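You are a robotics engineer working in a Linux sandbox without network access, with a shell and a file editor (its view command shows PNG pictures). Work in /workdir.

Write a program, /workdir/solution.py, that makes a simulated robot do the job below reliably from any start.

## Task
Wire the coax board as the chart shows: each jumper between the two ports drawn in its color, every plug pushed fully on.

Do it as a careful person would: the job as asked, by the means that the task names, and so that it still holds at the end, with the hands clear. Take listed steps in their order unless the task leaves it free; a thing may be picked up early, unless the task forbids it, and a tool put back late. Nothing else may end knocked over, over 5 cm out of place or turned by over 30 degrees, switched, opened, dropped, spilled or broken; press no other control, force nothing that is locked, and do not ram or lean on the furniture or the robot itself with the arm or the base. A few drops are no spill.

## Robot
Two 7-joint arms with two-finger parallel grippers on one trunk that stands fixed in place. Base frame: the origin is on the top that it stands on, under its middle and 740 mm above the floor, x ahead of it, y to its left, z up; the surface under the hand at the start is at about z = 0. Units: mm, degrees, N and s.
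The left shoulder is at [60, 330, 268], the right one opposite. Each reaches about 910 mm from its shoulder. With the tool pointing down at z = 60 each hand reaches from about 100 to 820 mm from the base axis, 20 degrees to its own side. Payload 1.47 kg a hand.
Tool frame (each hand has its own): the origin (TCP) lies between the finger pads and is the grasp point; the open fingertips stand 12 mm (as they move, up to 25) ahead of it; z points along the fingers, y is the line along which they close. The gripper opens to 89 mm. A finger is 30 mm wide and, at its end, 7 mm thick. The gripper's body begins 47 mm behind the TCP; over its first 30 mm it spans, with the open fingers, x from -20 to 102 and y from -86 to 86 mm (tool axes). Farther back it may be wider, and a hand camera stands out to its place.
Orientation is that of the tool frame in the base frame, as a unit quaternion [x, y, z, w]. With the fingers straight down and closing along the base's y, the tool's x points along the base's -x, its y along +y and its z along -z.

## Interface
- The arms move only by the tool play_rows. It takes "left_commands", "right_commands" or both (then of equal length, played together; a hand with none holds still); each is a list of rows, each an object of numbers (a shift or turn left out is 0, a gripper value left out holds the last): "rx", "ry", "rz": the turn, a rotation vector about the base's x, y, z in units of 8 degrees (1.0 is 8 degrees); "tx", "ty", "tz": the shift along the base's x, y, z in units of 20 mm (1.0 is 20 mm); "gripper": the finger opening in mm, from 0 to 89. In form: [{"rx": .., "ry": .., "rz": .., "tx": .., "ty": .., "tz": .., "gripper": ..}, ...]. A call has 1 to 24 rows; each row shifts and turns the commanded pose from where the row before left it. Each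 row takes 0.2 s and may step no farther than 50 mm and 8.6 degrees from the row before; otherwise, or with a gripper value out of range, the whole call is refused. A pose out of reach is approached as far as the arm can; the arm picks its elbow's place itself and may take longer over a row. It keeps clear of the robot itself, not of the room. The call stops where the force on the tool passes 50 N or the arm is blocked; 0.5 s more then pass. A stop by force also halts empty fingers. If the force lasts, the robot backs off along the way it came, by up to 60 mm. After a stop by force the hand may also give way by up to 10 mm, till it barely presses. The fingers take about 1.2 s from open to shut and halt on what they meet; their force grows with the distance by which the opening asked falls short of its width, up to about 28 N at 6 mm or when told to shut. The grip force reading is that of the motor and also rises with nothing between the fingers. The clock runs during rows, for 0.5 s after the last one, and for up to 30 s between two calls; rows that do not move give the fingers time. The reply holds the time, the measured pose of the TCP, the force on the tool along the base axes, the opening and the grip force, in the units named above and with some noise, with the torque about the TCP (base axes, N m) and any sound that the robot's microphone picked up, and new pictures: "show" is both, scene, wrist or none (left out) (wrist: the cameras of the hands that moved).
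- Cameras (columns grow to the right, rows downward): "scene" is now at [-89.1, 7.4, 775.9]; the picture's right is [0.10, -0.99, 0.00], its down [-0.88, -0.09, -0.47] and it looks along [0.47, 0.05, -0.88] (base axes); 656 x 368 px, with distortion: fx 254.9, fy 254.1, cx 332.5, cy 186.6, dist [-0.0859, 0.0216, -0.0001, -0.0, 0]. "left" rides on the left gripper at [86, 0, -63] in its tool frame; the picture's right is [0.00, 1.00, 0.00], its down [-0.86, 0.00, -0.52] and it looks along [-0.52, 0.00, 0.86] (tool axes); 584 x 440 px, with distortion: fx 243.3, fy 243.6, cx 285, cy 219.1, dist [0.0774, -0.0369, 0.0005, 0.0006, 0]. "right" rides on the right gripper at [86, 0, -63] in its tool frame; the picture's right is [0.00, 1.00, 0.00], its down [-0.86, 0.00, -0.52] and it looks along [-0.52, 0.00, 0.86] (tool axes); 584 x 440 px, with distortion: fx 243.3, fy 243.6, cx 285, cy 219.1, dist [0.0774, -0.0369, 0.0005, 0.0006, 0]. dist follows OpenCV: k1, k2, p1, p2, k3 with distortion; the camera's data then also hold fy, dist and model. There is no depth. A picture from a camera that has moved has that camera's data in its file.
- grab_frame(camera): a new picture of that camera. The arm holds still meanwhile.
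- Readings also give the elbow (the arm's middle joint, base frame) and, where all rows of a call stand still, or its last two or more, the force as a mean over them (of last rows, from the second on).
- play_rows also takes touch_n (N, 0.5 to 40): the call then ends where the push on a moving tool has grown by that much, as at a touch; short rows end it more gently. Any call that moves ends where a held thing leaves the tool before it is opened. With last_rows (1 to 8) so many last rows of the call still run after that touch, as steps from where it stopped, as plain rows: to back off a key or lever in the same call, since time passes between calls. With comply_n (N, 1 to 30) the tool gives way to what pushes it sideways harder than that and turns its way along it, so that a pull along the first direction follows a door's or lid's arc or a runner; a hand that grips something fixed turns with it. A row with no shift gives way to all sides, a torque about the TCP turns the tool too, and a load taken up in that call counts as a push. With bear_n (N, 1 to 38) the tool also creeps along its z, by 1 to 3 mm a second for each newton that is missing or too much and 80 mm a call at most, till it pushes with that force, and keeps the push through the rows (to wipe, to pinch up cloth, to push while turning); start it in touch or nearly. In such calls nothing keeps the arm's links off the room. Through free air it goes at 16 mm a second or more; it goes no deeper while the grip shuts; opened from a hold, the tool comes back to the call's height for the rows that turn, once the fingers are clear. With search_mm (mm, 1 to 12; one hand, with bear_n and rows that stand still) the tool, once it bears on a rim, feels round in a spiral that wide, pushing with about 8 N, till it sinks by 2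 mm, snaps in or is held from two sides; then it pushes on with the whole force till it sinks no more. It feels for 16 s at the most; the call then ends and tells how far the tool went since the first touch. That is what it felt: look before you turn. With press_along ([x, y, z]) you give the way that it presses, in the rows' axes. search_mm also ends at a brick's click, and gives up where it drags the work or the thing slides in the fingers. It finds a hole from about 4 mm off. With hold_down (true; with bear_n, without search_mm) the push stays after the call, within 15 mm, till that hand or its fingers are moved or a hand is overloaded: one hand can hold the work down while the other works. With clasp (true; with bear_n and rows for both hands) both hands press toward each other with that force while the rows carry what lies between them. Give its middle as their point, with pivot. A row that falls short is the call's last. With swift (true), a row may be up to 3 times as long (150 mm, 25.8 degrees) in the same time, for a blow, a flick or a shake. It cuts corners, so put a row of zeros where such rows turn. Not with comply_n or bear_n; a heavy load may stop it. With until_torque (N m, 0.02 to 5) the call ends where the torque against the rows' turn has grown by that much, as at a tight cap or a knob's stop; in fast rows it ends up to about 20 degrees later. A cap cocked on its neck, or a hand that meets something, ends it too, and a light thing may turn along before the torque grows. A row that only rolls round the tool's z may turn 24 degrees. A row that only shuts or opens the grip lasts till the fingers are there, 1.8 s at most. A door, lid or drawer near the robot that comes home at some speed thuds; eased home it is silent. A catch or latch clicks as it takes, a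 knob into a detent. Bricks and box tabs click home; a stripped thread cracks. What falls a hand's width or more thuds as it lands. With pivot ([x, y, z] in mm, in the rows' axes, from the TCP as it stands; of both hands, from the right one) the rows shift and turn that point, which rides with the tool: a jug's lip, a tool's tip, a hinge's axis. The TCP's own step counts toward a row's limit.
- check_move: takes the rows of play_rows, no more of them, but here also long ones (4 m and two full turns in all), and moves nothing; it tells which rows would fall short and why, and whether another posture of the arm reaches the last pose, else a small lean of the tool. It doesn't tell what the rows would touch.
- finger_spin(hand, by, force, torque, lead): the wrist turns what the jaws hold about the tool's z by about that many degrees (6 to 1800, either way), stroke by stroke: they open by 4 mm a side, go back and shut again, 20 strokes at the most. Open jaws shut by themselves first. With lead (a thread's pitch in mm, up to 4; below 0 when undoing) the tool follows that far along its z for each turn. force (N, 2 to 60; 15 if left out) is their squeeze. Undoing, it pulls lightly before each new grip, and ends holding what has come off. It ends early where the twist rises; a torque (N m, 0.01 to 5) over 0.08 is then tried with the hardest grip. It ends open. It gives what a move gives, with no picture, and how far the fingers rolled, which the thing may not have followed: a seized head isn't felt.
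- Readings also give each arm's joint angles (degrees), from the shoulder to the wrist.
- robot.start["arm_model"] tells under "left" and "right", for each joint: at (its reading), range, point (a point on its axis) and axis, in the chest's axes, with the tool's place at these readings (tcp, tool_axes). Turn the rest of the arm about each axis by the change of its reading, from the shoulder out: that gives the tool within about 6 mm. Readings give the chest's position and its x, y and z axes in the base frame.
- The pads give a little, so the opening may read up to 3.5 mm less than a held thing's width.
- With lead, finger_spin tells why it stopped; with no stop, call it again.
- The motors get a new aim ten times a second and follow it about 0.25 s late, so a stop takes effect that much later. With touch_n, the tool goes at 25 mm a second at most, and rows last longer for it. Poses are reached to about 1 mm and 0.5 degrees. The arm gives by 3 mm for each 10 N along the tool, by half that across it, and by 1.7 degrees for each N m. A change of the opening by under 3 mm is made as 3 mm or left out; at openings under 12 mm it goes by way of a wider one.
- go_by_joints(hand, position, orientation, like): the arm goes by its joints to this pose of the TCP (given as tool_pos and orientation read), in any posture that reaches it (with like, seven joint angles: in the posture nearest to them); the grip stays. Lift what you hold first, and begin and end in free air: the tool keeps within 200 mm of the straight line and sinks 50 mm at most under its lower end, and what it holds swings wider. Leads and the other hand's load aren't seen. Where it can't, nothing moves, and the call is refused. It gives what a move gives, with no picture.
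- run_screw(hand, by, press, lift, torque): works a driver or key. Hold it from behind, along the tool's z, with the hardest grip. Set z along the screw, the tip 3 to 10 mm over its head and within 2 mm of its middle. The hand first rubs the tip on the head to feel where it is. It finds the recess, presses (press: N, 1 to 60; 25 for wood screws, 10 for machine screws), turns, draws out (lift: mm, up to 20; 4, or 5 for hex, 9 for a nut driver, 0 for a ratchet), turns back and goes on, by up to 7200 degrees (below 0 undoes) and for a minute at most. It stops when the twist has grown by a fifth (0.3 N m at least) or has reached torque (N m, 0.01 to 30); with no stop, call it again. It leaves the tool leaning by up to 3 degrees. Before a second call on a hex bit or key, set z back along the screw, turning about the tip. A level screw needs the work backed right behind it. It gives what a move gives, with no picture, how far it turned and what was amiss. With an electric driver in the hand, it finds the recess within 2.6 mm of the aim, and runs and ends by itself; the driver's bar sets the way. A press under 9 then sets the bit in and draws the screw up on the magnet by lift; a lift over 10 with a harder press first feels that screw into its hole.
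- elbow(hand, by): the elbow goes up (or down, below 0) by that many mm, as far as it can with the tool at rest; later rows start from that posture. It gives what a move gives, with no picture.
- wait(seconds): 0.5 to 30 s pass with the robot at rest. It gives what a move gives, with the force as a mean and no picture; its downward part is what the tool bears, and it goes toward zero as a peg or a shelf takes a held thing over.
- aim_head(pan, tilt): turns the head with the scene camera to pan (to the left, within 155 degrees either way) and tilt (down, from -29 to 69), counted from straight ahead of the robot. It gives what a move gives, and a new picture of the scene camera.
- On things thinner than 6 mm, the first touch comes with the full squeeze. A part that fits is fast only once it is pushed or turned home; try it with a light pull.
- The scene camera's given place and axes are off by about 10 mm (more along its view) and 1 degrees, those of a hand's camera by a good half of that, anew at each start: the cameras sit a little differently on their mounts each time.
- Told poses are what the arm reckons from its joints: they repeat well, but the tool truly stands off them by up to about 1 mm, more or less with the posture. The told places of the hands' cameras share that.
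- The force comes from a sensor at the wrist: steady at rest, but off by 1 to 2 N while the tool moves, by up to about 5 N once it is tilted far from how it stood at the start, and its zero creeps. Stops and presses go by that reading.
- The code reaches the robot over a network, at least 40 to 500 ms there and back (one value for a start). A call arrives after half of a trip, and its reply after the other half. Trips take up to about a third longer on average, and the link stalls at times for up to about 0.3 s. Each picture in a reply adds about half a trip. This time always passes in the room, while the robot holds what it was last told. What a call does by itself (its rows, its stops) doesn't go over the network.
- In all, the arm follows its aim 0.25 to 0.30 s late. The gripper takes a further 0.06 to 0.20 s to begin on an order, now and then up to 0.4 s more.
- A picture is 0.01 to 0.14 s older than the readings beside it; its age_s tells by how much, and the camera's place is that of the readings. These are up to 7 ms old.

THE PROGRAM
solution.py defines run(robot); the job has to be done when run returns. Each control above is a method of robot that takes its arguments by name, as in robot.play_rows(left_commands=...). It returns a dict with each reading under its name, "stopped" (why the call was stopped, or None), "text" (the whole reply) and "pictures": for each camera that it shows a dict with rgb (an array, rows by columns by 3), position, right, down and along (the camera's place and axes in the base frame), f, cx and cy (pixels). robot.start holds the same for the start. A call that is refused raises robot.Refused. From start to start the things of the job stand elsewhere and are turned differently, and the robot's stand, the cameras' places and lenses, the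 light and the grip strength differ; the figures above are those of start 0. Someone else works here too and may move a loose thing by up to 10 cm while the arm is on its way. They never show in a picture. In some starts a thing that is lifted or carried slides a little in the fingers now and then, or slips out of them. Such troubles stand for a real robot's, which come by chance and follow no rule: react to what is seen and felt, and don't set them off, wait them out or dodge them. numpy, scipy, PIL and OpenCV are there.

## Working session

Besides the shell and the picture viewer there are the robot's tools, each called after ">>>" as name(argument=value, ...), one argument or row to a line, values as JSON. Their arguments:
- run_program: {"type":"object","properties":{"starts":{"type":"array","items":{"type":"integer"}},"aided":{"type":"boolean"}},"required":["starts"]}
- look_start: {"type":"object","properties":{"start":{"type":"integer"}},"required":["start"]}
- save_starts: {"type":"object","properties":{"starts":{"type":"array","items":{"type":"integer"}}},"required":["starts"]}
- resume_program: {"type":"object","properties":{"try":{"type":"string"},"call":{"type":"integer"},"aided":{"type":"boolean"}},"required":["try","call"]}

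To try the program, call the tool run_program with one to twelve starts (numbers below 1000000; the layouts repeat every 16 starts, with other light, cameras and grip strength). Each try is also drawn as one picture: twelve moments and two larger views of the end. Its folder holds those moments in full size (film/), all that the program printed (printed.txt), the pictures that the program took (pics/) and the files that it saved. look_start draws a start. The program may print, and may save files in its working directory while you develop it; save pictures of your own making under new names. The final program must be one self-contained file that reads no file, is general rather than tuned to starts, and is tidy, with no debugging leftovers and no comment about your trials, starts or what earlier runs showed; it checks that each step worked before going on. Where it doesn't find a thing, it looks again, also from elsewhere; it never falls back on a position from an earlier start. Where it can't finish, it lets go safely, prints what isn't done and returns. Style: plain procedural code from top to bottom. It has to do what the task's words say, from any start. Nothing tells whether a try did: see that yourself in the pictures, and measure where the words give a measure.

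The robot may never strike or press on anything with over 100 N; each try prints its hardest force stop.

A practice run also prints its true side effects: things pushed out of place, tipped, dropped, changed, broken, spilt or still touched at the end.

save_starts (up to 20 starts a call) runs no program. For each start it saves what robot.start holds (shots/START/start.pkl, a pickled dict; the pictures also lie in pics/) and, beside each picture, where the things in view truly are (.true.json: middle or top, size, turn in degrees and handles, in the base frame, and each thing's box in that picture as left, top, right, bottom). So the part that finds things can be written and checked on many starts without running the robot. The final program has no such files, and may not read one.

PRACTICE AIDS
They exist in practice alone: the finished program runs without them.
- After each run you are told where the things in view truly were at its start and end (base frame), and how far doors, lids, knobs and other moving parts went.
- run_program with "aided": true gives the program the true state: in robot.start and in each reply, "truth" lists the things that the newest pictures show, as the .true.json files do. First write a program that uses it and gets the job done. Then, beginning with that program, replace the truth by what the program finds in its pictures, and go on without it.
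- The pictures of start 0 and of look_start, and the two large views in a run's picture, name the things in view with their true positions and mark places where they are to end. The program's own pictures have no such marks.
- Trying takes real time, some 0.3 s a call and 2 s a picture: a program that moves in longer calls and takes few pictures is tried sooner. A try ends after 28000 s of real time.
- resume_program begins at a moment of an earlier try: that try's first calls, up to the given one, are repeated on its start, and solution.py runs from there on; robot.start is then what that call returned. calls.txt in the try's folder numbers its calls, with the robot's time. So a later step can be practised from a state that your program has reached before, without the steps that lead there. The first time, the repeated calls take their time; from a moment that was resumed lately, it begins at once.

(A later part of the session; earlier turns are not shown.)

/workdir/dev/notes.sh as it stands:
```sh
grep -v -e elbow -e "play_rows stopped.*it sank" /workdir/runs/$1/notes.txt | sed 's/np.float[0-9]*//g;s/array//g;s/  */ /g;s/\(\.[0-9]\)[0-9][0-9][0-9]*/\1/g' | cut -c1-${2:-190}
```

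>>> run_program(
  starts=[316,332,348,364,115,131,144,113,114,116,117,118],
)

```text
start 316: the program ran to its end; ended at 1261 s after 416 calls; force stops 0; side effects: none; picture: runs/029_start316/film.png
truly, at the start (base frame, mm): orange coax jumper middle [75.0, -138.0, 3.0]; orange coax plug middle [107.0, -37.0, 7.0], turned 46.0 degrees; orange coax plug middle [149.0, -61.0, 7.0], turned -1.0 degrees; white coax jumper middle [244.0, 592.0, 3.0]; white coax plug middle [261.0, 487.0, 7.0], turned 32.0 degrees; white coax plug middle [306.0, 505.0, 7.0], turned -163.0 degrees; red coax jumper middle [65.0, 586.0, 3.0]; red coax plug middle [67.0, 480.0, 7.0], turned 34.0 degrees; red coax plug middle [114.0, 491.0, 7.0], turned -172.0 degrees; blue coax jumper middle [415.0, -126.0, 3.0]; blue coax plug middle [368.0, -30.0, 7.0], turned 56.0 degrees; blue coax plug middle [414.0, -19.0, 7.0], turned 24.0 degrees; green coax jumper middle [409.0, 588.0, 3.0]; green coax plug middle [373.0, 488.0, 7.0], turned 2.0 degrees; green coax plug middle [420.0, 482.0, 7.0], turned 168.0 degrees; wiring chart middle [562.0, 281.0, 133.0], turned -94.0 degrees
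truly, at the end (base frame, mm): orange coax jumper middle [253.0, 358.0, 75.0]; orange coax plug middle [202.0, 403.0, 59.0], turned -74.0 degrees; orange coax plug middle [330.0, 390.0, 59.0], turned 44.0 degrees; white coax jumper middle [188.0, 263.0, 67.0]; white coax plug middle [202.0, 226.0, 59.0], turned -151.0 degrees; white coax plug middle [202.0, 313.0, 59.0], turned -152.0 degrees; red coax jumper middle [257.0, 207.0, 97.0]; red coax plug middle [202.0, 182.0, 59.0], turned -45.0 degrees; red coax plug middle [330.0, 143.0, 59.0], turned 96.0 degrees; blue coax jumper middle [226.0, 246.0, 110.0]; blue coax plug middle [330.0, 284.0, 59.0], turned -169.0 degrees; blue coax plug middle [202.0, 138.0, 59.0], turned 90.0 degrees; green coax jumper middle [229.0, 176.0, 112.0]; green coax plug middle [202.0, 94.0, 59.0], turned -64.0 degrees; green coax plug middle [330.0, 190.0, 59.0], turned 99.0 degrees
All jumpers are wired as the chart shows.

start 332: the program ran to its end; ended at 1132 s after 407 calls; force stops 0; side effects: none; picture: runs/029_start332/film.png
truly, at the start (base frame, mm): orange coax jumper middle [75.0, -138.0, 3.0]; orange coax plug middle [107.0, -37.0, 7.0], turned 46.0 degrees; orange coax plug middle [149.0, -61.0, 7.0], turned -1.0 degrees; white coax jumper middle [244.0, 592.0, 3.0]; white coax plug middle [261.0, 487.0, 7.0], turned 32.0 degrees; white coax plug middle [306.0, 505.0, 7.0], turned -163.0 degrees; red coax jumper middle [65.0, 586.0, 3.0]; red coax plug middle [67.0, 480.0, 7.0], turned 34.0 degrees; red coax plug middle [114.0, 491.0, 7.0], turned -172.0 degrees; blue coax jumper middle [415.0, -126.0, 3.0]; blue coax plug middle [368.0, -30.0, 7.0], turned 56.0 degrees; blue coax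 plug middle [414.0, -19.0, 7.0], turned 24.0 degrees; green coax jumper middle [409.0, 588.0, 3.0]; green coax plug middle [420.0, 482.0, 7.0], turned 168.0 degrees; wiring chart middle [562.0, 281.0, 133.0], turned -94.0 degrees
truly, at the end (base frame, mm): orange coax jumper middle [255.0, 359.0, 74.0]; orange coax plug middle [202.0, 403.0, 59.0], turned -73.0 degrees; orange coax plug middle [330.0, 390.0, 59.0], turned 37.0 degrees; white coax jumper middle [172.0, 269.0, 64.0]; white coax plug middle [202.0, 226.0, 59.0], turned -141.0 degrees; white coax plug middle [202.0, 313.0, 59.0], turned -155.0 degrees; red coax jumper middle [263.0, 202.0, 82.0]; red coax plug middle [202.0, 182.0, 59.0], turned -70.0 degrees; red coax plug middle [330.0, 143.0, 59.0], turned 110.0 degrees; blue coax jumper middle [227.0, 246.0, 108.0]; blue coax plug middle [330.0, 284.0, 59.0], turned -171.0 degrees; blue coax plug middle [202.0, 138.0, 59.0], turned 73.0 degrees; green coax jumper middle [282.0, 134.0, 148.0]; green coax plug middle [330.0, 190.0, 59.0], turned 87.0 degrees; green coax plug middle [202.0, 94.0, 59.0], turned -98.0 degrees
All jumpers are wired as the chart shows.

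start 348: the program ran to its end; ended at 1087 s after 408 calls; force stops 0; side effects: none; picture: runs/029_start348/film.png
truly, at the start (base frame, mm): orange coax jumper middle [75.0, -138.0, 3.0]; orange coax plug middle [107.0, -37.0, 7.0], turned 46.0 degrees; orange coax plug middle [149.0, -61.0, 7.0], turned -1.0 degrees; white coax jumper middle [244.0, 592.0, 3.0]; white coax plug middle [261.0, 487.0, 7.0], turned 32.0 degrees; white coax plug middle [306.0, 505.0, 7.0], turned -163.0 degrees; red coax jumper middle [65.0, 586.0, 3.0]; red coax plug middle [67.0, 480.0, 7.0], turned 34.0 degrees; red coax plug middle [114.0, 491.0, 7.0], turned -172.0 degrees; blue coax jumper middle [415.0, -126.0, 3.0]; blue coax plug middle [368.0, -30.0, 7.0], turned 56.0 degrees; blue coax plug middle [414.0, -19.0, 7.0], turned 24.0 degrees; green coax jumper middle [409.0, 588.0, 3.0]; green coax plug middle [373.0, 488.0, 7.0], turned 2.0 degrees; green coax plug middle [420.0, 482.0, 7.0], turned 168.0 degrees; wiring chart middle [562.0, 281.0, 133.0], turned -94.0 degrees
truly, at the end (base frame, mm): orange coax jumper middle [254.0, 359.0, 74.0]; orange coax plug middle [202.0, 403.0, 59.0], turned -72.0 degrees; orange coax plug middle [330.0, 390.0, 59.0], turned 40.0 degrees; white coax jumper middle [172.0, 270.0, 63.0]; white coax plug middle [202.0, 226.0, 59.0], turned -143.0 degrees; white coax plug middle [202.0, 313.0, 59.0], turned -163.0 degrees; red coax jumper middle [257.0, 201.0, 90.0]; red coax plug middle [202.0, 182.0, 59.0], turned -50.0 degrees; red coax plug middle [330.0, 143.0, 59.0], turned 99.0 degrees; blue coax jumper middle [285.0, 193.0, 100.0]; blue coax plug middle [202.0, 138.0, 59.0], turned 87.0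 degrees; blue coax plug middle [330.0, 284.0, 59.0], turned -134.0 degrees; green coax jumper middle [283.0, 131.0, 148.0]; green coax plug middle [330.0, 190.0, 59.0], turned 85.0 degrees; green coax plug middle [202.0, 94.0, 59.0], turned -101.0 degrees
All jumpers are wired as the chart shows.

start 364: the program ran to its end; ended at 1140 s after 410 calls; force stops 0; side effects: none; picture: runs/029_start364/film.png
truly, at the start (base frame, mm): orange coax jumper middle [75.0, -138.0, 3.0]; orange coax plug middle [107.0, -37.0, 7.0], turned 46.0 degrees; orange coax plug middle [149.0, -61.0, 7.0], turned -1.0 degrees; white coax jumper middle [244.0, 592.0, 3.0]; white coax plug middle [261.0, 487.0, 7.0], turned 32.0 degrees; white coax plug middle [306.0, 505.0, 7.0], turned -163.0 degrees; red coax jumper middle [65.0, 586.0, 3.0]; red coax plug middle [67.0, 480.0, 7.0], turned 34.0 degrees; red coax plug middle [114.0, 491.0, 7.0], turned -172.0 degrees; blue coax jumper middle [415.0, -126.0, 3.0]; blue coax plug middle [368.0, -30.0, 7.0], turned 56.0 degrees; blue coax plug middle [414.0, -18.0, 7.0], turned 24.0 degrees; green coax jumper middle [409.0, 588.0, 3.0]; green coax plug middle [420.0, 482.0, 7.0], turned 168.0 degrees; wiring chart middle [562.0, 281.0, 133.0], turned -94.0 degrees
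truly, at the end (base frame, mm): orange coax jumper middle [254.0, 359.0, 74.0]; orange coax plug middle [202.0, 403.0, 59.0], turned -73.0 degrees; orange coax plug middle [330.0, 390.0, 59.0], turned 36.0 degrees; white coax jumper middle [172.0, 268.0, 64.0]; white coax plug middle [202.0, 226.0, 59.0], turned -143.0 degrees; white coax plug middle [202.0, 313.0, 59.0], turned -164.0 degrees; red coax jumper middle [260.0, 191.0, 69.0]; red coax plug middle [202.0, 182.0, 59.0], turned -68.0 degrees; red coax plug middle [330.0, 143.0, 59.0], turned 116.0 degrees; blue coax jumper middle [285.0, 191.0, 101.0]; blue coax plug middle [202.0, 138.0, 59.0], turned 86.0 degrees; blue coax plug middle [330.0, 284.0, 59.0], turned -124.0 degrees; green coax jumper middle [278.0, 138.0, 149.0]; green coax plug middle [330.0, 190.0, 59.0], turned 90.0 degrees; green coax plug middle [202.0, 94.0, 59.0], turned -98.0 degrees
All jumpers are wired as the chart shows.

start 115: the program ran to its end; ended at 1172 s after 418 calls; force stops 0; side effects: none; picture: runs/029_start115/film.png
truly, at the start (base frame, mm): orange coax jumper middle [228.0, -152.0, 5.0]; orange coax plug middle [190.0, -53.0, 7.0], turned 8.0 degrees; orange coax plug middle [237.0, -46.0, 8.0], turned -5.0 degrees; white coax jumper middle [293.0, 647.0, 5.0]; white coax plug middle [325.0, 545.0, 7.0], turned -149.0 degrees; white coax plug middle [366.0, 569.0, 7.0], turned -148.0 degrees; red coax jumper middle [196.0, 629.0, 3.0]; red coax plug middle [130.0, 546.0, 7.0], turned 139.0 degrees; red coax plug middle [173.0, 525.0, 7.0], turned 150.0 degrees; blue coax jumper middle [273.0, -97.0, 3.0]; blue coax plug middle [292.0, 7.0, 7.0], turned -20.0 degrees; blue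 coax plug middle [337.0, -10.0, 7.0], turned -20.0 degrees; green coax jumper middle [351.0, 581.0, 3.0]; green coax plug middle [371.0, 477.0, 7.0], turned 51.0 degrees; green coax plug middle [415.0, 496.0, 7.0], turned -165.0 degrees; wiring chart middle [592.0, 351.0, 133.0], turned -92.0 degrees
truly, at the end (base frame, mm): orange coax jumper middle [302.0, 355.0, 76.0]; orange coax plug middle [252.0, 403.0, 59.0], turned -79.0 degrees; orange coax plug middle [380.0, 390.0, 59.0], turned 59.0 degrees; white coax jumper middle [192.0, 269.0, 109.0]; white coax plug middle [252.0, 226.0, 59.0], turned -68.0 degrees; white coax plug middle [252.0, 313.0, 59.0], turned 105.0 degrees; red coax jumper middle [317.0, 126.0, 141.0]; red coax plug middle [379.0, 142.0, 60.0], turned 111.0 degrees; red coax plug middle [252.0, 182.0, 59.0], turned -101.0 degrees; blue coax jumper middle [328.0, 210.0, 140.0]; blue coax plug middle [252.0, 138.0, 59.0], turned 75.0 degrees; blue coax plug middle [380.0, 284.0, 59.0], turned -86.0 degrees; green coax jumper middle [284.0, 168.0, 130.0]; green coax plug middle [252.0, 94.0, 59.0], turned -81.0 degrees; green coax plug middle [380.0, 190.0, 59.0], turned 98.0 degrees
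All jumpers are wired as the chart shows.

start 131: the program ran to its end; ended at 1331 s after 422 calls; force stops 0; side effects: none; picture: runs/029_start131/film.png
truly, at the start (base frame, mm): orange coax jumper middle [228.0, -152.0, 5.0]; orange coax plug middle [190.0, -53.0, 7.0], turned 8.0 degrees; orange coax plug middle [237.0, -46.0, 8.0], turned -5.0 degrees; white coax jumper middle [294.0, 646.0, 5.0]; white coax plug middle [325.0, 545.0, 7.0], turned -149.0 degrees; white coax plug middle [366.0, 569.0, 7.0], turned -148.0 degrees; red coax jumper middle [196.0, 629.0, 3.0]; blue coax jumper middle [273.0, -97.0, 3.0]; blue coax plug middle [292.0, 7.0, 7.0], turned -20.0 degrees; blue coax plug middle [337.0, -10.0, 7.0], turned -20.0 degrees; green coax jumper middle [351.0, 581.0, 3.0]; green coax plug middle [371.0, 476.0, 7.0], turned 51.0 degrees; green coax plug middle [415.0, 496.0, 7.0], turned -166.0 degrees; wiring chart middle [592.0, 351.0, 133.0], turned -92.0 degrees
truly, at the end (base frame, mm): orange coax jumper middle [302.0, 356.0, 75.0]; orange coax plug middle [252.0, 402.0, 59.0], turned -78.0 degrees; orange coax plug middle [380.0, 390.0, 59.0], turned 56.0 degrees; white coax jumper middle [192.0, 268.0, 103.0]; white coax plug middle [252.0, 226.0, 59.0], turned -69.0 degrees; white coax plug middle [252.0, 313.0, 59.0], turned 109.0 degrees; red coax jumper middle [330.0, 159.0, 151.0]; red coax plug middle [380.0, 143.0, 59.0], turned 117.0 degrees; red coax plug middle [252.0, 182.0, 59.0], turned -108.0 degrees; blue coax jumper middle [326.0, 213.0, 140.0]; blue coax plug middle [252.0, 138.0, 59.0], turned 76.0 degrees; blue coax plug middle [380.0, 284.0, 59.0], turned -79.0 degrees; green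 coax jumper middle [284.0, 169.0, 129.0]; green coax plug middle [252.0, 94.0, 59.0], turned -82.0 degrees; green coax plug middle [380.0, 190.0, 59.0], turned 99.0 degrees
All jumpers are wired as the chart shows.

start 144: the program ran to its end; ended at 1076 s after 398 calls; force stops 1, the hardest at 50 N; side effects: none; picture: runs/029_start144/film.png
truly, at the start (base frame, mm): orange coax jumper middle [111.0, -65.0, 3.0]; orange coax plug middle [119.0, 41.0, 7.0], turned 60.0 degrees; orange coax plug middle [165.0, 27.0, 7.0], turned 13.0 degrees; white coax jumper middle [653.0, 476.0, 3.0]; white coax plug middle [585.0, 394.0, 7.0], turned -17.0 degrees; white coax plug middle [628.0, 373.0, 7.0], turned 148.0 degrees; red coax jumper middle [399.0, 529.0, 3.0]; red coax plug middle [343.0, 438.0, 7.0], turned 1.0 degrees; red coax plug middle [389.0, 423.0, 7.0], turned 155.0 degrees; blue coax jumper middle [166.0, -159.0, 3.0]; blue coax plug middle [169.0, -52.0, 7.0], turned 29.0 degrees; blue coax plug middle [215.0, -64.0, 7.0], turned -4.0 degrees; green coax jumper middle [779.0, 264.0, 3.0]; green coax plug middle [691.0, 205.0, 7.0], turned -34.0 degrees; wiring chart middle [565.0, -26.0, 133.0], turned -131.0 degrees
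truly, at the end (base frame, mm): orange coax jumper middle [550.0, 307.0, 119.0]; orange coax plug middle [545.0, 221.0, 60.0], turned 20.0 degrees; orange coax plug middle [463.0, 319.0, 59.0], turned -36.0 degrees; white coax jumper middle [338.0, 251.0, 63.0]; white coax plug middle [338.0, 194.0, 59.0], turned -97.0 degrees; white coax plug middle [400.0, 255.0, 59.0], turned 157.0 degrees; red coax jumper middle [383.0, 131.0, 66.0]; red coax plug middle [306.0, 163.0, 59.0], turned 99.0 degrees; red coax plug middle [370.0, 45.0, 59.0], turned -128.0 degrees; blue coax jumper middle [365.0, 118.0, 82.0]; blue coax plug middle [276.0, 132.0, 59.0], turned -99.0 degrees; blue coax plug middle [469.0, 144.0, 59.0], turned -9.0 degrees; green coax jumper middle [346.0, 133.0, 83.0]; green coax plug middle [403.0, 78.0, 59.0], turned 148.0 degrees; green coax plug middle [245.0, 101.0, 59.0], turned -137.0 degrees; wiring chart middle [565.0, -26.0, 133.0], turned -131.0 degrees
All jumpers are wired as the chart shows.

start 113: the program ran to its end; ended at 1094 s after 393 calls; force stops 0; side effects: none; picture: runs/029_start113/film.png
truly, at the start (base frame, mm): orange coax jumper middle [138.0, -124.0, 3.0]; orange coax plug middle [135.0, -18.0, 7.0], turned 65.0 degrees; orange coax plug middle [182.0, -27.0, 7.0], turned 18.0 degrees; white coax jumper middle [370.0, 595.0, 3.0]; white coax plug middle [298.0, 516.0, 7.0], turned -20.0 degrees; white coax plug middle [340.0, 493.0, 7.0], turned 145.0 degrees; red coax jumper middle [185.0, 658.0, 3.0]; red coax plug middle [222.0, 558.0, 7.0], turned 53.0 degrees; red coax plug middle [262.0, 584.0, 7.0], turned -153.0 degrees; blue coax jumper middle [323.0, -101.0, 3.0]; blue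 coax plug middle [347.0, 3.0, 7.0], turned 17.0 degrees; blue coax plug middle [390.0, -17.0, 7.0], turned -15.0 degrees; green coax jumper middle [537.0, 581.0, 3.0]; green coax plug middle [469.0, 499.0, 7.0], turned -17.0 degrees; green coax plug middle [512.0, 478.0, 7.0], turned 148.0 degrees; wiring chart middle [587.0, 195.0, 133.0], turned -94.0 degrees
truly, at the end (base frame, mm): orange coax jumper middle [304.0, 358.0, 75.0]; orange coax plug middle [252.0, 403.0, 59.0], turned -71.0 degrees; orange coax plug middle [380.0, 390.0, 59.0], turned 44.0 degrees; white coax jumper middle [190.0, 261.0, 104.0]; white coax plug middle [252.0, 226.0, 59.0], turned -19.0 degrees; white coax plug middle [252.0, 313.0, 59.0], turned 105.0 degrees; red coax jumper middle [312.0, 205.0, 80.0]; red coax plug middle [252.0, 182.0, 59.0], turned -76.0 degrees; red coax plug middle [380.0, 143.0, 59.0], turned 116.0 degrees; blue coax jumper middle [282.0, 239.0, 103.0]; blue coax plug middle [380.0, 284.0, 59.0], turned -111.0 degrees; blue coax plug middle [252.0, 138.0, 59.0], turned 7.0 degrees; green coax jumper middle [333.0, 133.0, 148.0]; green coax plug middle [380.0, 190.0, 59.0], turned 98.0 degrees; green coax plug middle [252.0, 94.0, 59.0], turned -96.0 degrees
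All jumpers are wired as the chart shows.

start 114: the program ran to its end; ended at 1102 s after 392 calls; force stops 0; side effects: none; picture: runs/029_start114/film.png
truly, at the start (base frame, mm): orange coax jumper middle [225.0, -132.0, 3.0]; orange coax plug middle [202.0, -28.0, 7.0], turned 76.0 degrees; orange coax plug middle [250.0, -29.0, 7.0], turned 30.0 degrees; white coax jumper middle [360.0, 607.0, 3.0]; white coax plug middle [314.0, 511.0, 7.0], turned -3.0 degrees; white coax plug middle [361.0, 501.0, 7.0], turned 162.0 degrees; red coax jumper middle [75.0, 568.0, 3.0]; red coax plug middle [67.0, 461.0, 7.0], turned 28.0 degrees; red coax plug middle [114.0, 468.0, 7.0], turned -178.0 degrees; blue coax jumper middle [335.0, -151.0, 3.0]; blue coax plug middle [341.0, -44.0, 7.0], turned 27.0 degrees; blue coax plug middle [387.0, -58.0, 7.0], turned -6.0 degrees; green coax jumper middle [438.0, 644.0, 3.0]; green coax plug middle [414.0, 540.0, 7.0], turned 10.0 degrees; green coax plug middle [462.0, 540.0, 7.0], turned 175.0 degrees; wiring chart middle [567.0, 141.0, 133.0], turned -103.0 degrees
truly, at the end (base frame, mm): orange coax jumper middle [304.0, 358.0, 74.0]; orange coax plug middle [252.0, 403.0, 59.0], turned -71.0 degrees; orange coax plug middle [380.0, 390.0, 59.0], turned 41.0 degrees; white coax jumper middle [198.0, 267.0, 83.0]; white coax plug middle [252.0, 226.0, 59.0], turned -84.0 degrees; white coax plug middle [252.0, 313.0, 59.0], turned 147.0 degrees; red coax jumper middle [313.0, 198.0, 73.0]; red coax plug middle [252.0, 182.0, 59.0], turned -88.0 degrees; red coax plug middle [380.0, 143.0, 59.0], turned 115.0 degrees; blue coax jumper middle [279.0, 241.0, 102.0]; blue coax plug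 middle [380.0, 284.0, 59.0], turned -121.0 degrees; blue coax plug middle [252.0, 138.0, 59.0], turned 39.0 degrees; green coax jumper middle [284.0, 176.0, 108.0]; green coax plug middle [252.0, 94.0, 59.0], turned -96.0 degrees; green coax plug middle [380.0, 190.0, 59.0], turned 133.0 degrees
All jumpers are wired as the chart shows.

start 116: the program ran to its end; ended at 1121 s after 400 calls; force stops 0; side effects: none; picture: runs/029_start116/film.png
truly, at the start (base frame, mm): orange coax jumper middle [96.0, -56.0, 3.0]; orange coax plug middle [123.0, 47.0, 7.0], turned 49.0 degrees; orange coax plug middle [165.0, 25.0, 7.0], turned 3.0 degrees; white coax jumper middle [330.0, 655.0, 3.0]; white coax plug middle [283.0, 560.0, 7.0], turned -4.0 degrees; white coax plug middle [329.0, 549.0, 7.0], turned 162.0 degrees; red coax jumper middle [98.0, 559.0, 3.0]; red coax plug middle [127.0, 456.0, 7.0], turned 48.0 degrees; red coax plug middle [169.0, 479.0, 7.0], turned -158.0 degrees; blue coax jumper middle [237.0, -132.0, 3.0]; blue coax plug middle [221.0, -27.0, 7.0], turned 39.0 degrees; blue coax plug middle [269.0, -30.0, 7.0], turned 7.0 degrees; green coax jumper middle [474.0, 581.0, 3.0]; green coax plug middle [458.0, 476.0, 7.0], turned 153.0 degrees; wiring chart middle [605.0, 340.0, 133.0], turned -93.0 degrees
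truly, at the end (base frame, mm): orange coax jumper middle [330.0, 449.0, 106.0]; orange coax plug middle [380.0, 390.0, 59.0], turned 76.0 degrees; orange coax plug middle [252.0, 403.0, 59.0], turned -54.0 degrees; white coax jumper middle [196.0, 266.0, 89.0]; white coax plug middle [252.0, 226.0, 59.0], turned -76.0 degrees; white coax plug middle [252.0, 313.0, 59.0], turned 143.0 degrees; red coax jumper middle [314.0, 205.0, 82.0]; red coax plug middle [252.0, 182.0, 59.0], turned -72.0 degrees; red coax plug middle [380.0, 143.0, 59.0], turned 103.0 degrees; blue coax jumper middle [282.0, 241.0, 105.0]; blue coax plug middle [380.0, 284.0, 59.0], turned -120.0 degrees; blue coax plug middle [252.0, 138.0, 59.0], turned 5.0 degrees; green coax jumper middle [281.0, 178.0, 110.0]; green coax plug middle [252.0, 94.0, 59.0], turned -84.0 degrees; green coax plug middle [380.0, 190.0, 59.0], turned 99.0 degrees
All jumpers are wired as the chart shows.

start 117: the program ran to its end; ended at 1096 s after 401 calls; force stops 0; side effects: none; picture: runs/029_start117/film.png
truly, at the start (base frame, mm): orange coax jumper middle [116.0, -35.0, 3.0]; orange coax plug middle [107.0, 72.0, 7.0], turned 68.0 degrees; orange coax plug middle [155.0, 64.0, 7.0], turned 22.0 degrees; white coax jumper middle [345.0, 617.0, 3.0]; white coax plug middle [290.0, 526.0, 7.0], turned -9.0 degrees; white coax plug middle [335.0, 511.0, 7.0], turned 157.0 degrees; red coax jumper middle [76.0, 583.0, 3.0]; red coax plug middle [104.0, 480.0, 7.0], turned 47.0 degrees; red coax plug middle [146.0, 502.0, 7.0], turned -159.0 degrees; blue coax jumper middle [458.0, -78.0, 3.0]; blue coax plug middle [389.0, 3.0, 7.0], turned 42.0 degrees; blue coax plug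 middle [431.0, 26.0, 7.0], turned 37.0 degrees; green coax jumper middle [543.0, 565.0, 3.0]; green coax plug middle [518.0, 462.0, 7.0], turned 9.0 degrees; green coax plug middle [566.0, 461.0, 7.0], turned 174.0 degrees; wiring chart middle [602.0, 125.0, 133.0], turned -96.0 degrees
truly, at the end (base frame, mm): orange coax jumper middle [329.0, 449.0, 103.0]; orange coax plug middle [380.0, 390.0, 59.0], turned 71.0 degrees; orange coax plug middle [252.0, 403.0, 59.0], turned -60.0 degrees; white coax jumper middle [192.0, 266.0, 96.0]; white coax plug middle [252.0, 226.0, 59.0], turned -71.0 degrees; white coax plug middle [252.0, 313.0, 59.0], turned 118.0 degrees; red coax jumper middle [314.0, 199.0, 74.0]; red coax plug middle [252.0, 182.0, 59.0], turned -85.0 degrees; red coax plug middle [380.0, 143.0, 59.0], turned 114.0 degrees; blue coax jumper middle [276.0, 241.0, 105.0]; blue coax plug middle [380.0, 284.0, 59.0], turned -112.0 degrees; blue coax plug middle [252.0, 138.0, 59.0], turned 96.0 degrees; green coax jumper middle [331.0, 126.0, 149.0]; green coax plug middle [380.0, 190.0, 59.0], turned 61.0 degrees; green coax plug middle [252.0, 94.0, 59.0], turned -108.0 degrees
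All jumpers are wired as the chart shows.

start 118: the program ran to its end; ended at 1295 s after 457 calls; force stops 0; side effects: none; picture: runs/029_start118/film.png
truly, at the start (base frame, mm): orange coax jumper middle [93.0, -100.0, 3.0]; orange coax plug middle [102.0, 6.0, 7.0], turned 59.0 degrees; orange coax plug middle [148.0, -9.0, 7.0], turned 12.0 degrees; white coax jumper middle [341.0, 630.0, 4.0]; white coax plug middle [336.0, 522.0, 8.0], turned -91.0 degrees; white coax plug middle [354.0, 532.0, 7.0], turned 130.0 degrees; red coax jumper middle [317.0, 632.0, 6.0]; red coax plug middle [220.0, 588.0, 7.0], turned -48.0 degrees; red coax plug middle [265.0, 532.0, 7.0], turned -39.0 degrees; blue coax jumper middle [279.0, -79.0, 3.0]; blue coax plug middle [206.0, -1.0, 7.0], turned 73.0 degrees; blue coax plug middle [248.0, 23.0, 7.0], turned 41.0 degrees; green coax jumper middle [546.0, 587.0, 3.0]; green coax plug middle [506.0, 488.0, 7.0], turned 0.0 degrees; green coax plug middle [553.0, 481.0, 7.0], turned 166.0 degrees; wiring chart middle [603.0, 228.0, 133.0], turned -93.0 degrees
truly, at the end (base frame, mm): orange coax jumper middle [305.0, 360.0, 74.0]; orange coax plug middle [252.0, 403.0, 59.0], turned -73.0 degrees; orange coax plug middle [380.0, 390.0, 59.0], turned 35.0 degrees; white coax jumper middle [292.0, 282.0, 144.0]; white coax plug middle [252.0, 313.0, 59.0], turned 113.0 degrees; white coax plug middle [252.0, 226.0, 59.0], turned -129.0 degrees; red coax jumper middle [327.0, 209.0, 78.0]; red coax plug middle [380.0, 143.0, 59.0], turned 102.0 degrees; red coax plug middle [252.0, 182.0, 59.0], turned -104.0 degrees; blue coax jumper middle [353.0, 180.0, 87.0]; blue coax plug middle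 [252.0, 138.0, 59.0], turned 85.0 degrees; blue coax plug middle [380.0, 284.0, 59.0], turned -77.0 degrees; green coax jumper middle [334.0, 125.0, 146.0]; green coax plug middle [380.0, 190.0, 59.0], turned 85.0 degrees; green coax plug middle [252.0, 94.0, 59.0], turned -99.0 degrees
white jumper: the arm was stopped: stopped in row 6 (left hand): the held thing left the tool; the commanded pose is now the measured one
blue jumper: the hanging plug could not be taken
All jumpers are wired as the chart shows.
```

```bash
cd /workdir; for s in 316 332 348 364 115 131 144 113 114 116 117 118; do echo == $s; sh dev/notes.sh 029_start$s 170 | grep -E "TROUBLE|JAM|HOOK|thud|pop|force|left the|EXC|picked .* 1[56]\.[3-9]"; done; echo; sh dev/notes.sh 029_start118 150 | sed -n 5,34p
```

```text
== 316
== 332
== 348
== 364
== 115
== 131
== 144
[370 994s] play_rows stopped: stopped in row 3 (right hand): the force on the tool passed its limit at 50 N (the readings are from after the stop); the commanded pose is 
== 113
== 114
== 116
== 117
== 118
[45 130s] play_rows stopped: stopped in row 6 (left hand): the held thing left the tool; the commanded pose is now the measured one heard: thud
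[45 131s] TROUBLE white jumper the arm was stopped: stopped in row 6 (left hand): the held thing left the tool; the commanded pose is now the measured one ['go_on', 'wire
[328 900s] TROUBLE blue jumper the hanging plug could not be taken ['go_on', 'wire', 'take_hanging']

[27 86s] order ['white', 'orange', 'red', 'blue', 'green']
[38 115s] close white [(([354.13, 530.16, 7.61]), ([0.06, 1. , 0.02]), (0.86), (0.94)), (([335.7 , 520.29, 8.23]), ([-0.01, 1. , 0.06]), (0.76), (0.93
[40 119s] pregrasp 18 -89.7 0 [ 0.04 -0.07 0.01] 0.8 0.9 ((0.1), ([-5. , -0.06, 0. ]))
[43 125s] picked 3.4 12.0 27.7
[45 130s] play_rows stopped: stopped in row 6 (left hand): the held thing left the tool; the commanded pose is now the measured one heard: thud
[45 131s] TROUBLE white jumper the arm was stopped: stopped in row 6 (left hand): the held thing left the tool; the commanded pose is now the measured
[56 164s] close white [(([323.29, 565.78, 9.14]), ([-0.93, 0.36, 0.08]), (0.92), (1.0)), (([338.26, 598.28, 10.72]), ([-0.89, 0.46, -0.07]), (0.94), (
[58 170s] pregrasp 18 158.8 0 [-0. -0.09 0. ] 0.9 1.0 ((0.0), ([ 0., 0., -0.]))
[61 176s] picked 0.8 14.8 27.4
[73 216s] hang right [ 289.59 -125.3 78.56] [304.5 -39.9 399.5 -99.98 -25.07 0.06] [(([ 273.96, -127.54, 82.55]), ([ 0.07, -0.03, 1. ]), (0.72), (0.71
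[73 216s] near -35 3.8 70.7
[75 220s] hang3 [0.03 0.08 0.09] [ 0.06 -0.04 1. ] 0.0 0.7
[77 225s] took 14.8 27.6
[87 256s] hang left [ 289.47 -124.27 79.19] [ 300.8 -187.1 365.3 -79.77 25.01 0.02] [(([ 316.2 , -130.03, 88.27]), ([-0.12, 0.1 , 0.99]), (0.86), (0.9
[87 256s] near 65 0.2 -105.1
[89 261s] hang3 [ 0.01 -0.17 -0.33] [-0.12 0.11 0.99] 0.3 0.7
[91 266s] took 14.8 28.3
[92 269s] ports [255.53 319.66 74.19 65. 37.83 0. ] [255.47 221.04 74.21 -50. 37.94 0. ]
[96 285s] push left 5 [251.88 312.85 44.13] [65.15 37.2 0.96] 14.8 None [-0.9, 0.0, 0.2]
[98 287s] play_rows stopped: None heard: snap
[101 292s] home left amplifier OUT 44.0:3/11 40.9:2/10* 39.9:3/17 39.8:4/27 [251.78 313.09 39.81] [-0.5, 0.0, 0.1]
[103 300s] push right 5 [252.96 224.7 44.48] [-49.66 37.83 0.65] 14.3 None [0.0, 0.6, 1.2]
[107 304s] play_rows stopped: None heard: snap
[111 311s] home right splitter IN 44.5:3/7 44.1:5/12 42.9:4/13 40.7:2/13* 39.5:3/16 39.5:5/22 39.4:4/26 [252.82 225.03 39.39] [-0.2, 0.5, 0.7]
[130 367s] close orange [(([101.89, 6.43, 7.24]), ([-0.31, -0.95, 0. ]), (0.86), (0.86)), (([147.53, -8.18, 7.16]), ([-0.3 , -0.95, -0.02]), (0.85), (
[132 372s] pregrasp 18 72.2 0 [-0.03 0.25 0.01] 0.8 0.9 ((0.0), ([-0., 0., 0.]))
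[135 377s] picked 0.3 14.8 27.4
[145 410s] hang left [ 304.71 -111.97 69.82] [ 320.3 -200.4 396.6 -79.73 24.87 0.6 ] [(([ 316.33, -105.11, 79.35]), ([-0.07, 0.02, 1. ]), (0.94), (1.0
[145 410s] near 50 0.7 -87.6
[147 412s] hang3 [0.03 0.1 0.18] [-0.07 0.02 1. ] 0.9 0.9
```

View /workdir/runs/029_start332/film.png

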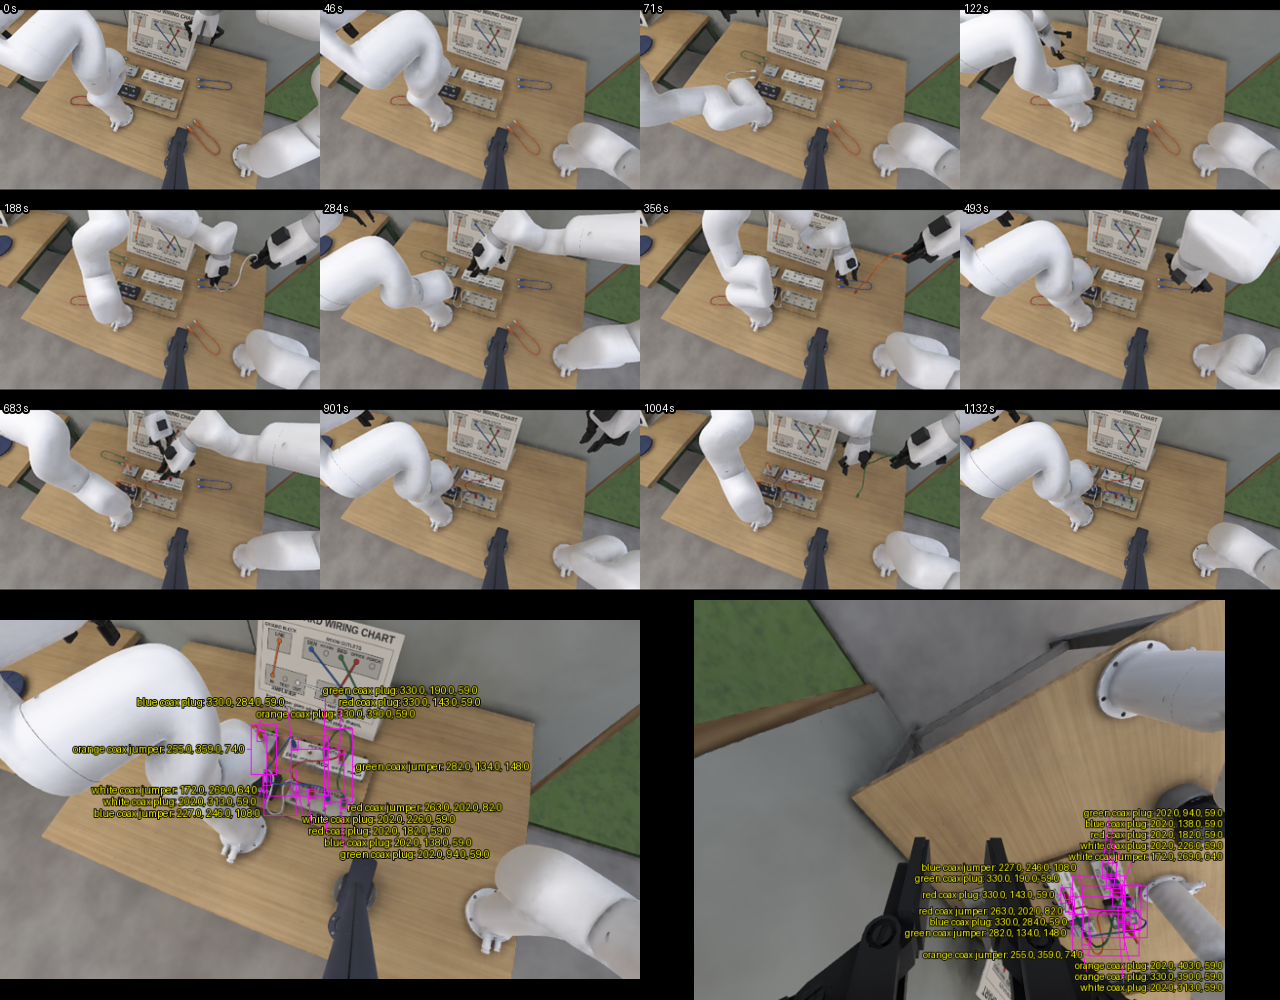

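```bash
cd /workdir; sh dev/notes.sh 029_start118 210 | awk -F'[][ ]' '$2>=295 && $2<=345'; echo; sh dev/notes.sh 029_start144 260 | awk -F'[][ ]' '$2>=335 && $2<=385'; cat dev/t27.py; cat dev/t28.py
```

```text
[301 844s] hang right [ 303.95 -112.12 70.06] [340. -59.8 357.2 55.3 25. 0.06] []
[306 855s] hang right [ 303.95 -112.12 70.06] [340.1 -59.7 357.3 55.28 25.15 0.01] []
[312 867s] hang right [ 303.95 -112.12 70.06] [340.1 -59.8 357.2 55.3 25. 0.06] []
[318 880s] hang right [ 303.95 -112.12 70.06] [340.1 -59.8 357.2 55.3 25. 0.06] []
[323 890s] hang right [ 303.95 -112.12 70.06] [340.1 -59.8 357.2 55.3 25. 0.06] []
[328 900s] hang right [ 303.95 -112.12 70.06] [340.1 -59.7 357.3 55.28 25.15 0.01] []
[328 900s] TROUBLE blue jumper the hanging plug could not be taken ['go_on', 'wire', 'take_hanging']
[339 933s] hang right [ 291.75 -116.21 75.27] [302.7 -53.5 362.2 80.14 25.1 0.13] [(([306.41, -92.3 , 60.96]), ([-0.06, -0.15, 0.99]), (0.91), (0.98))]
[339 933s] near -80 0.3 95.4
[341 937s] hang3 [ 0.06 -0.25 0.27] [-0.06 -0.15 0.99] 0.9 0.9
[343 942s] took 14.3 27.7
[345 947s] ports [386.04 287.19 74.91 35. 38.35 0. ] [254.1 131.98 74.86 -65. 38.29 0. ]

[336 912s] took 14.5 28.1
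[346 942s] hang left [235.04 -83.11 97.74] [ 246.2 -145.5 384.3 -79.89 24.92 -0.09] [(([240.26, -87.62, 109.56]), ([-0.08, 0.09, 0.99]), (0.94), (0.95))]
[346 942s] near 65 4.5 -84.1
[348 944s] hang3 [-0.08 -0. -0.13] [-0.08 0.1 0.99] 0.9 0.8
[350 949s] took 13.9 28.2
[351 952s] ports [464.93 324.34 74.47 80. 38.26 0. ] [545.86 213.93 74.72 -95. 37.98 0. ]
[355 971s] push left 5 [463.91 317.59 42.04] [77.06 37.95 -3.17] 13.9 None [0.9, 1.1, 0.5]
[357 972s] play_rows stopped: None heard: snap
[360 977s] home left amplifier IN 42.0:3/9 40.5:4/13* 40.2:4/16 40.3:6/24 [463.68 318.08 40.25] [0.1, 1.6, 0.3]
[362 986s] push right 5 [546.52 219.9 45.43] [-95.59 36.52 -0.39] 13.9 None [-0.3, 0.1, 0.4]
[370 994s] play_rows stopped: stopped in row 3 (right hand): the force on the tool passed its limit at 50 N (the readings are from after the stop); the commanded pose is now the measured one heard: snap
[370 995s] home right LINE 45.5:3/5 45.4:3/8 45.4:4/11 45.1:5/14 44.5:3/16 44.1:4/18 43.9:6/22 40.3:0/0* [546.28 219.56 40.3 ] [0.3, 0.5, 0.3]
from m import *
# both hands' poses per call
L=LOGof(sys.argv[1])
for c,name,k,r in L['replies']:
    if int(sys.argv[2])<=c<=int(sys.argv[3]) and name!='grab_frame':
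        bot.now=r
        print(c,name[:4],*[f"{h[0]} {np.round(pose_of(h)).astype(int).tolist()} w{r[h+'_width']:.0f} F{np.round(r[h+'_contact_force']).astype(int).tolist()}".replace(', ',',') for h in HANDS],(r['stopped'] or '')[:30],r.get('heard') or '')
from m import *
# montage of (run, call range, tags)
ims=[]
for spec in sys.argv[3:]:
    run,a,b,tags=spec.split(':'); L=LOGof(run if '_' in run else '019_start'+run)
    ims+=[lab(u8(p['rgb']),f"{run[-2:]} c{p['call']} {p['cam'][0]} {p['tag']}") for p in L['pics'] if int(a)<=p['call']<=int(b) and p['tag'].startswith(tuple(tags.split(',')))]
cv2.imwrite('/workdir/dev/a.png',mont(ims,int(sys.argv[1]),float(sys.argv[2]))); print(len(ims))
```

```bash
cd /workdir; cat runs/0{19,25,26,28,29}_*/notes.txt | grep -E " picked " | awk '{printf "%.1f:%s\n",$4,$5}' | sort -n | tail -12 | tr '\n' ' '; echo; for s in 115 131; do sh dev/notes.sh 029_start$s 130 | grep -E "picked|pregrasp" | head -5; done
```

```text
0.9:14.8 1.0:14.8 1.0:14.8 1.0:3.9 1.1:13.9 1.1:14.8 1.2:14.0 1.2:14.8 1.9:14.0 2.0:14.1 3.0:14.8 3.5:12.0 
[40 117s] pregrasp 18 -59.7 0 [0.31 0.31 0. ] 0.9 0.9 ((0.0), ([ 3.44, 2.03, -0. ]))
[43 127s] picked 0.3 16.0 27.8
[51 140s] pregrasp 18 -58.9 0 [-0.11 -0.03 0. ] 0.9 0.9 ((0.1), ([-4.31, -2.53, 0. ]))
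[54 146s] picked 1.1 13.9 27.9
[118 314s] pregrasp 18 -85.2 0 [0.14 0.31 0. ] 0.9 1.0 ((0.0), ([-0., -0., 0.]))
[43 137s] pregrasp 18 -59.0 0 [-0.18 0.13 0. ] 0.9 0.9 ((0.0), ([ 2.56, 1.56, -0. ]))
[46 148s] picked -0.0 16.0 27.9
[54 163s] pregrasp 18 -57.7 0 [ 0.06 -0.28 -0. ] 0.9 0.9 ((0.1), ([-4.25, -2.64, 0. ]))
[57 171s] picked 1.2 14.0 28.3
[121 366s] pregrasp 18 -85.1 0 [0.2 0.57 0. ] 0.9 1.0 ((4.7e-06), ([-0., -0., 0.]))
```

```bash
cd /workdir/dev; python3 t28.py 4 0.6 029_start118:296:340:hang; python3 t27.py 029_start118 286 302; python3 t27.py 029_start144 362 372
```

```text
14
286 play l [337,-42,213,65,30,0] w89 F[-1,0,-1] r [320,-200,394,100,-25,0] w15 F[-1,0,0]  
288 play l [328,-67,106,50,44,1] w46 F[0,0,-1] r [320,-200,394,100,-25,0] w15 F[-1,0,0]  
290 play l [293,-109,82,51,45,1] w46 F[-1,0,0] r [320,-200,394,100,-25,0] w15 F[-1,0,0]  
291 play l [293,-109,82,51,45,1] w14 F[-1,-1,-1] r [320,-200,394,100,-25,0] w15 F[-1,0,0]  
292 play l [340,-60,357,55,25,0] w14 F[-1,0,-1] r [340,-154,125,130,-30,0] w15 F[0,0,0]  
293 play l [340,-60,357,55,25,0] w14 F[-1,0,-1] r [340,-154,125,130,-30,0] w60 F[0,0,1]  
294 play l [340,-60,357,55,25,0] w14 F[-1,-1,-1] r [384,-208,124,130,-30,0] w60 F[0,0,0]  
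295 go_b l [340,-60,357,55,25,0] w14 F[0,0,-1] r [384,-208,124,130,-30,0] w60 F[0,0,0]  
296 play l [340,-60,357,55,25,0] w14 F[-1,0,-1] r [369,-194,155,37,-8,0] w89 F[-1,0,0]  
297 play l [340,-60,357,55,25,0] w14 F[0,-1,-1] r [352,-181,186,-55,15,0] w89 F[0,0,0]  
298 wait l [340,-60,357,55,25,0] w14 F[0,0,-1] r [352,-181,186,-55,15,0] w89 F[-1,0,0]  
300 play l [340,-60,357,55,25,0] w14 F[-1,-1,-1] r [282,-194,186,-105,15,1] w89 F[-1,0,0]  
302 play l [340,-60,357,55,25,0] w14 F[0,0,-1] r [319,-189,213,-80,30,0] w89 F[-1,0,0]  
362 play l [465,324,75,80,37,0] w14 F[0,2,0] r [546,214,80,-96,37,0] w14 F[0,0,0] stopped in row 3 (right hand): 
363 play l [465,324,75,80,37,0] w14 F[0,2,0] r [546,214,80,-95,37,0] w14 F[-2,-2,5]  
364 play l [465,324,75,80,37,0] w14 F[0,1,0] r [546,214,80,-95,37,0] w14 F[-2,-3,8]  
365 play l [465,324,75,80,37,0] w14 F[0,2,0] r [546,214,80,-95,37,0] w14 F[-3,-2,11]  
366 play l [465,324,75,80,37,0] w14 F[0,2,-1] r [546,214,80,-95,37,0] w14 F[-3,-3,14]  
367 play l [465,324,75,80,37,0] w14 F[0,2,-1] r [546,214,79,-95,37,0] w14 F[-2,-2,16]  
368 play l [465,324,75,80,37,0] w14 F[0,2,-1] r [546,214,79,-95,38,0] w14 F[-2,-2,18]  
369 play l [465,324,75,80,37,0] w14 F[0,2,-1] r [546,214,79,-96,37,0] w14 F[-4,-4,22]  
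370 play l [465,324,75,80,37,0] w14 F[0,2,0] r [546,214,75,-95,37,0] w14 F[0,0,0] stopped in row 3 (right hand): snap
371 play l [465,324,75,80,37,0] w28 F[0,2,0] r [546,214,75,-95,37,0] w14 F[0,0,0]  
372 play l [472,366,250,80,37,0] w28 F[0,1,0] r [546,214,75,-95,37,0] w14 F[0,1,0]  
```

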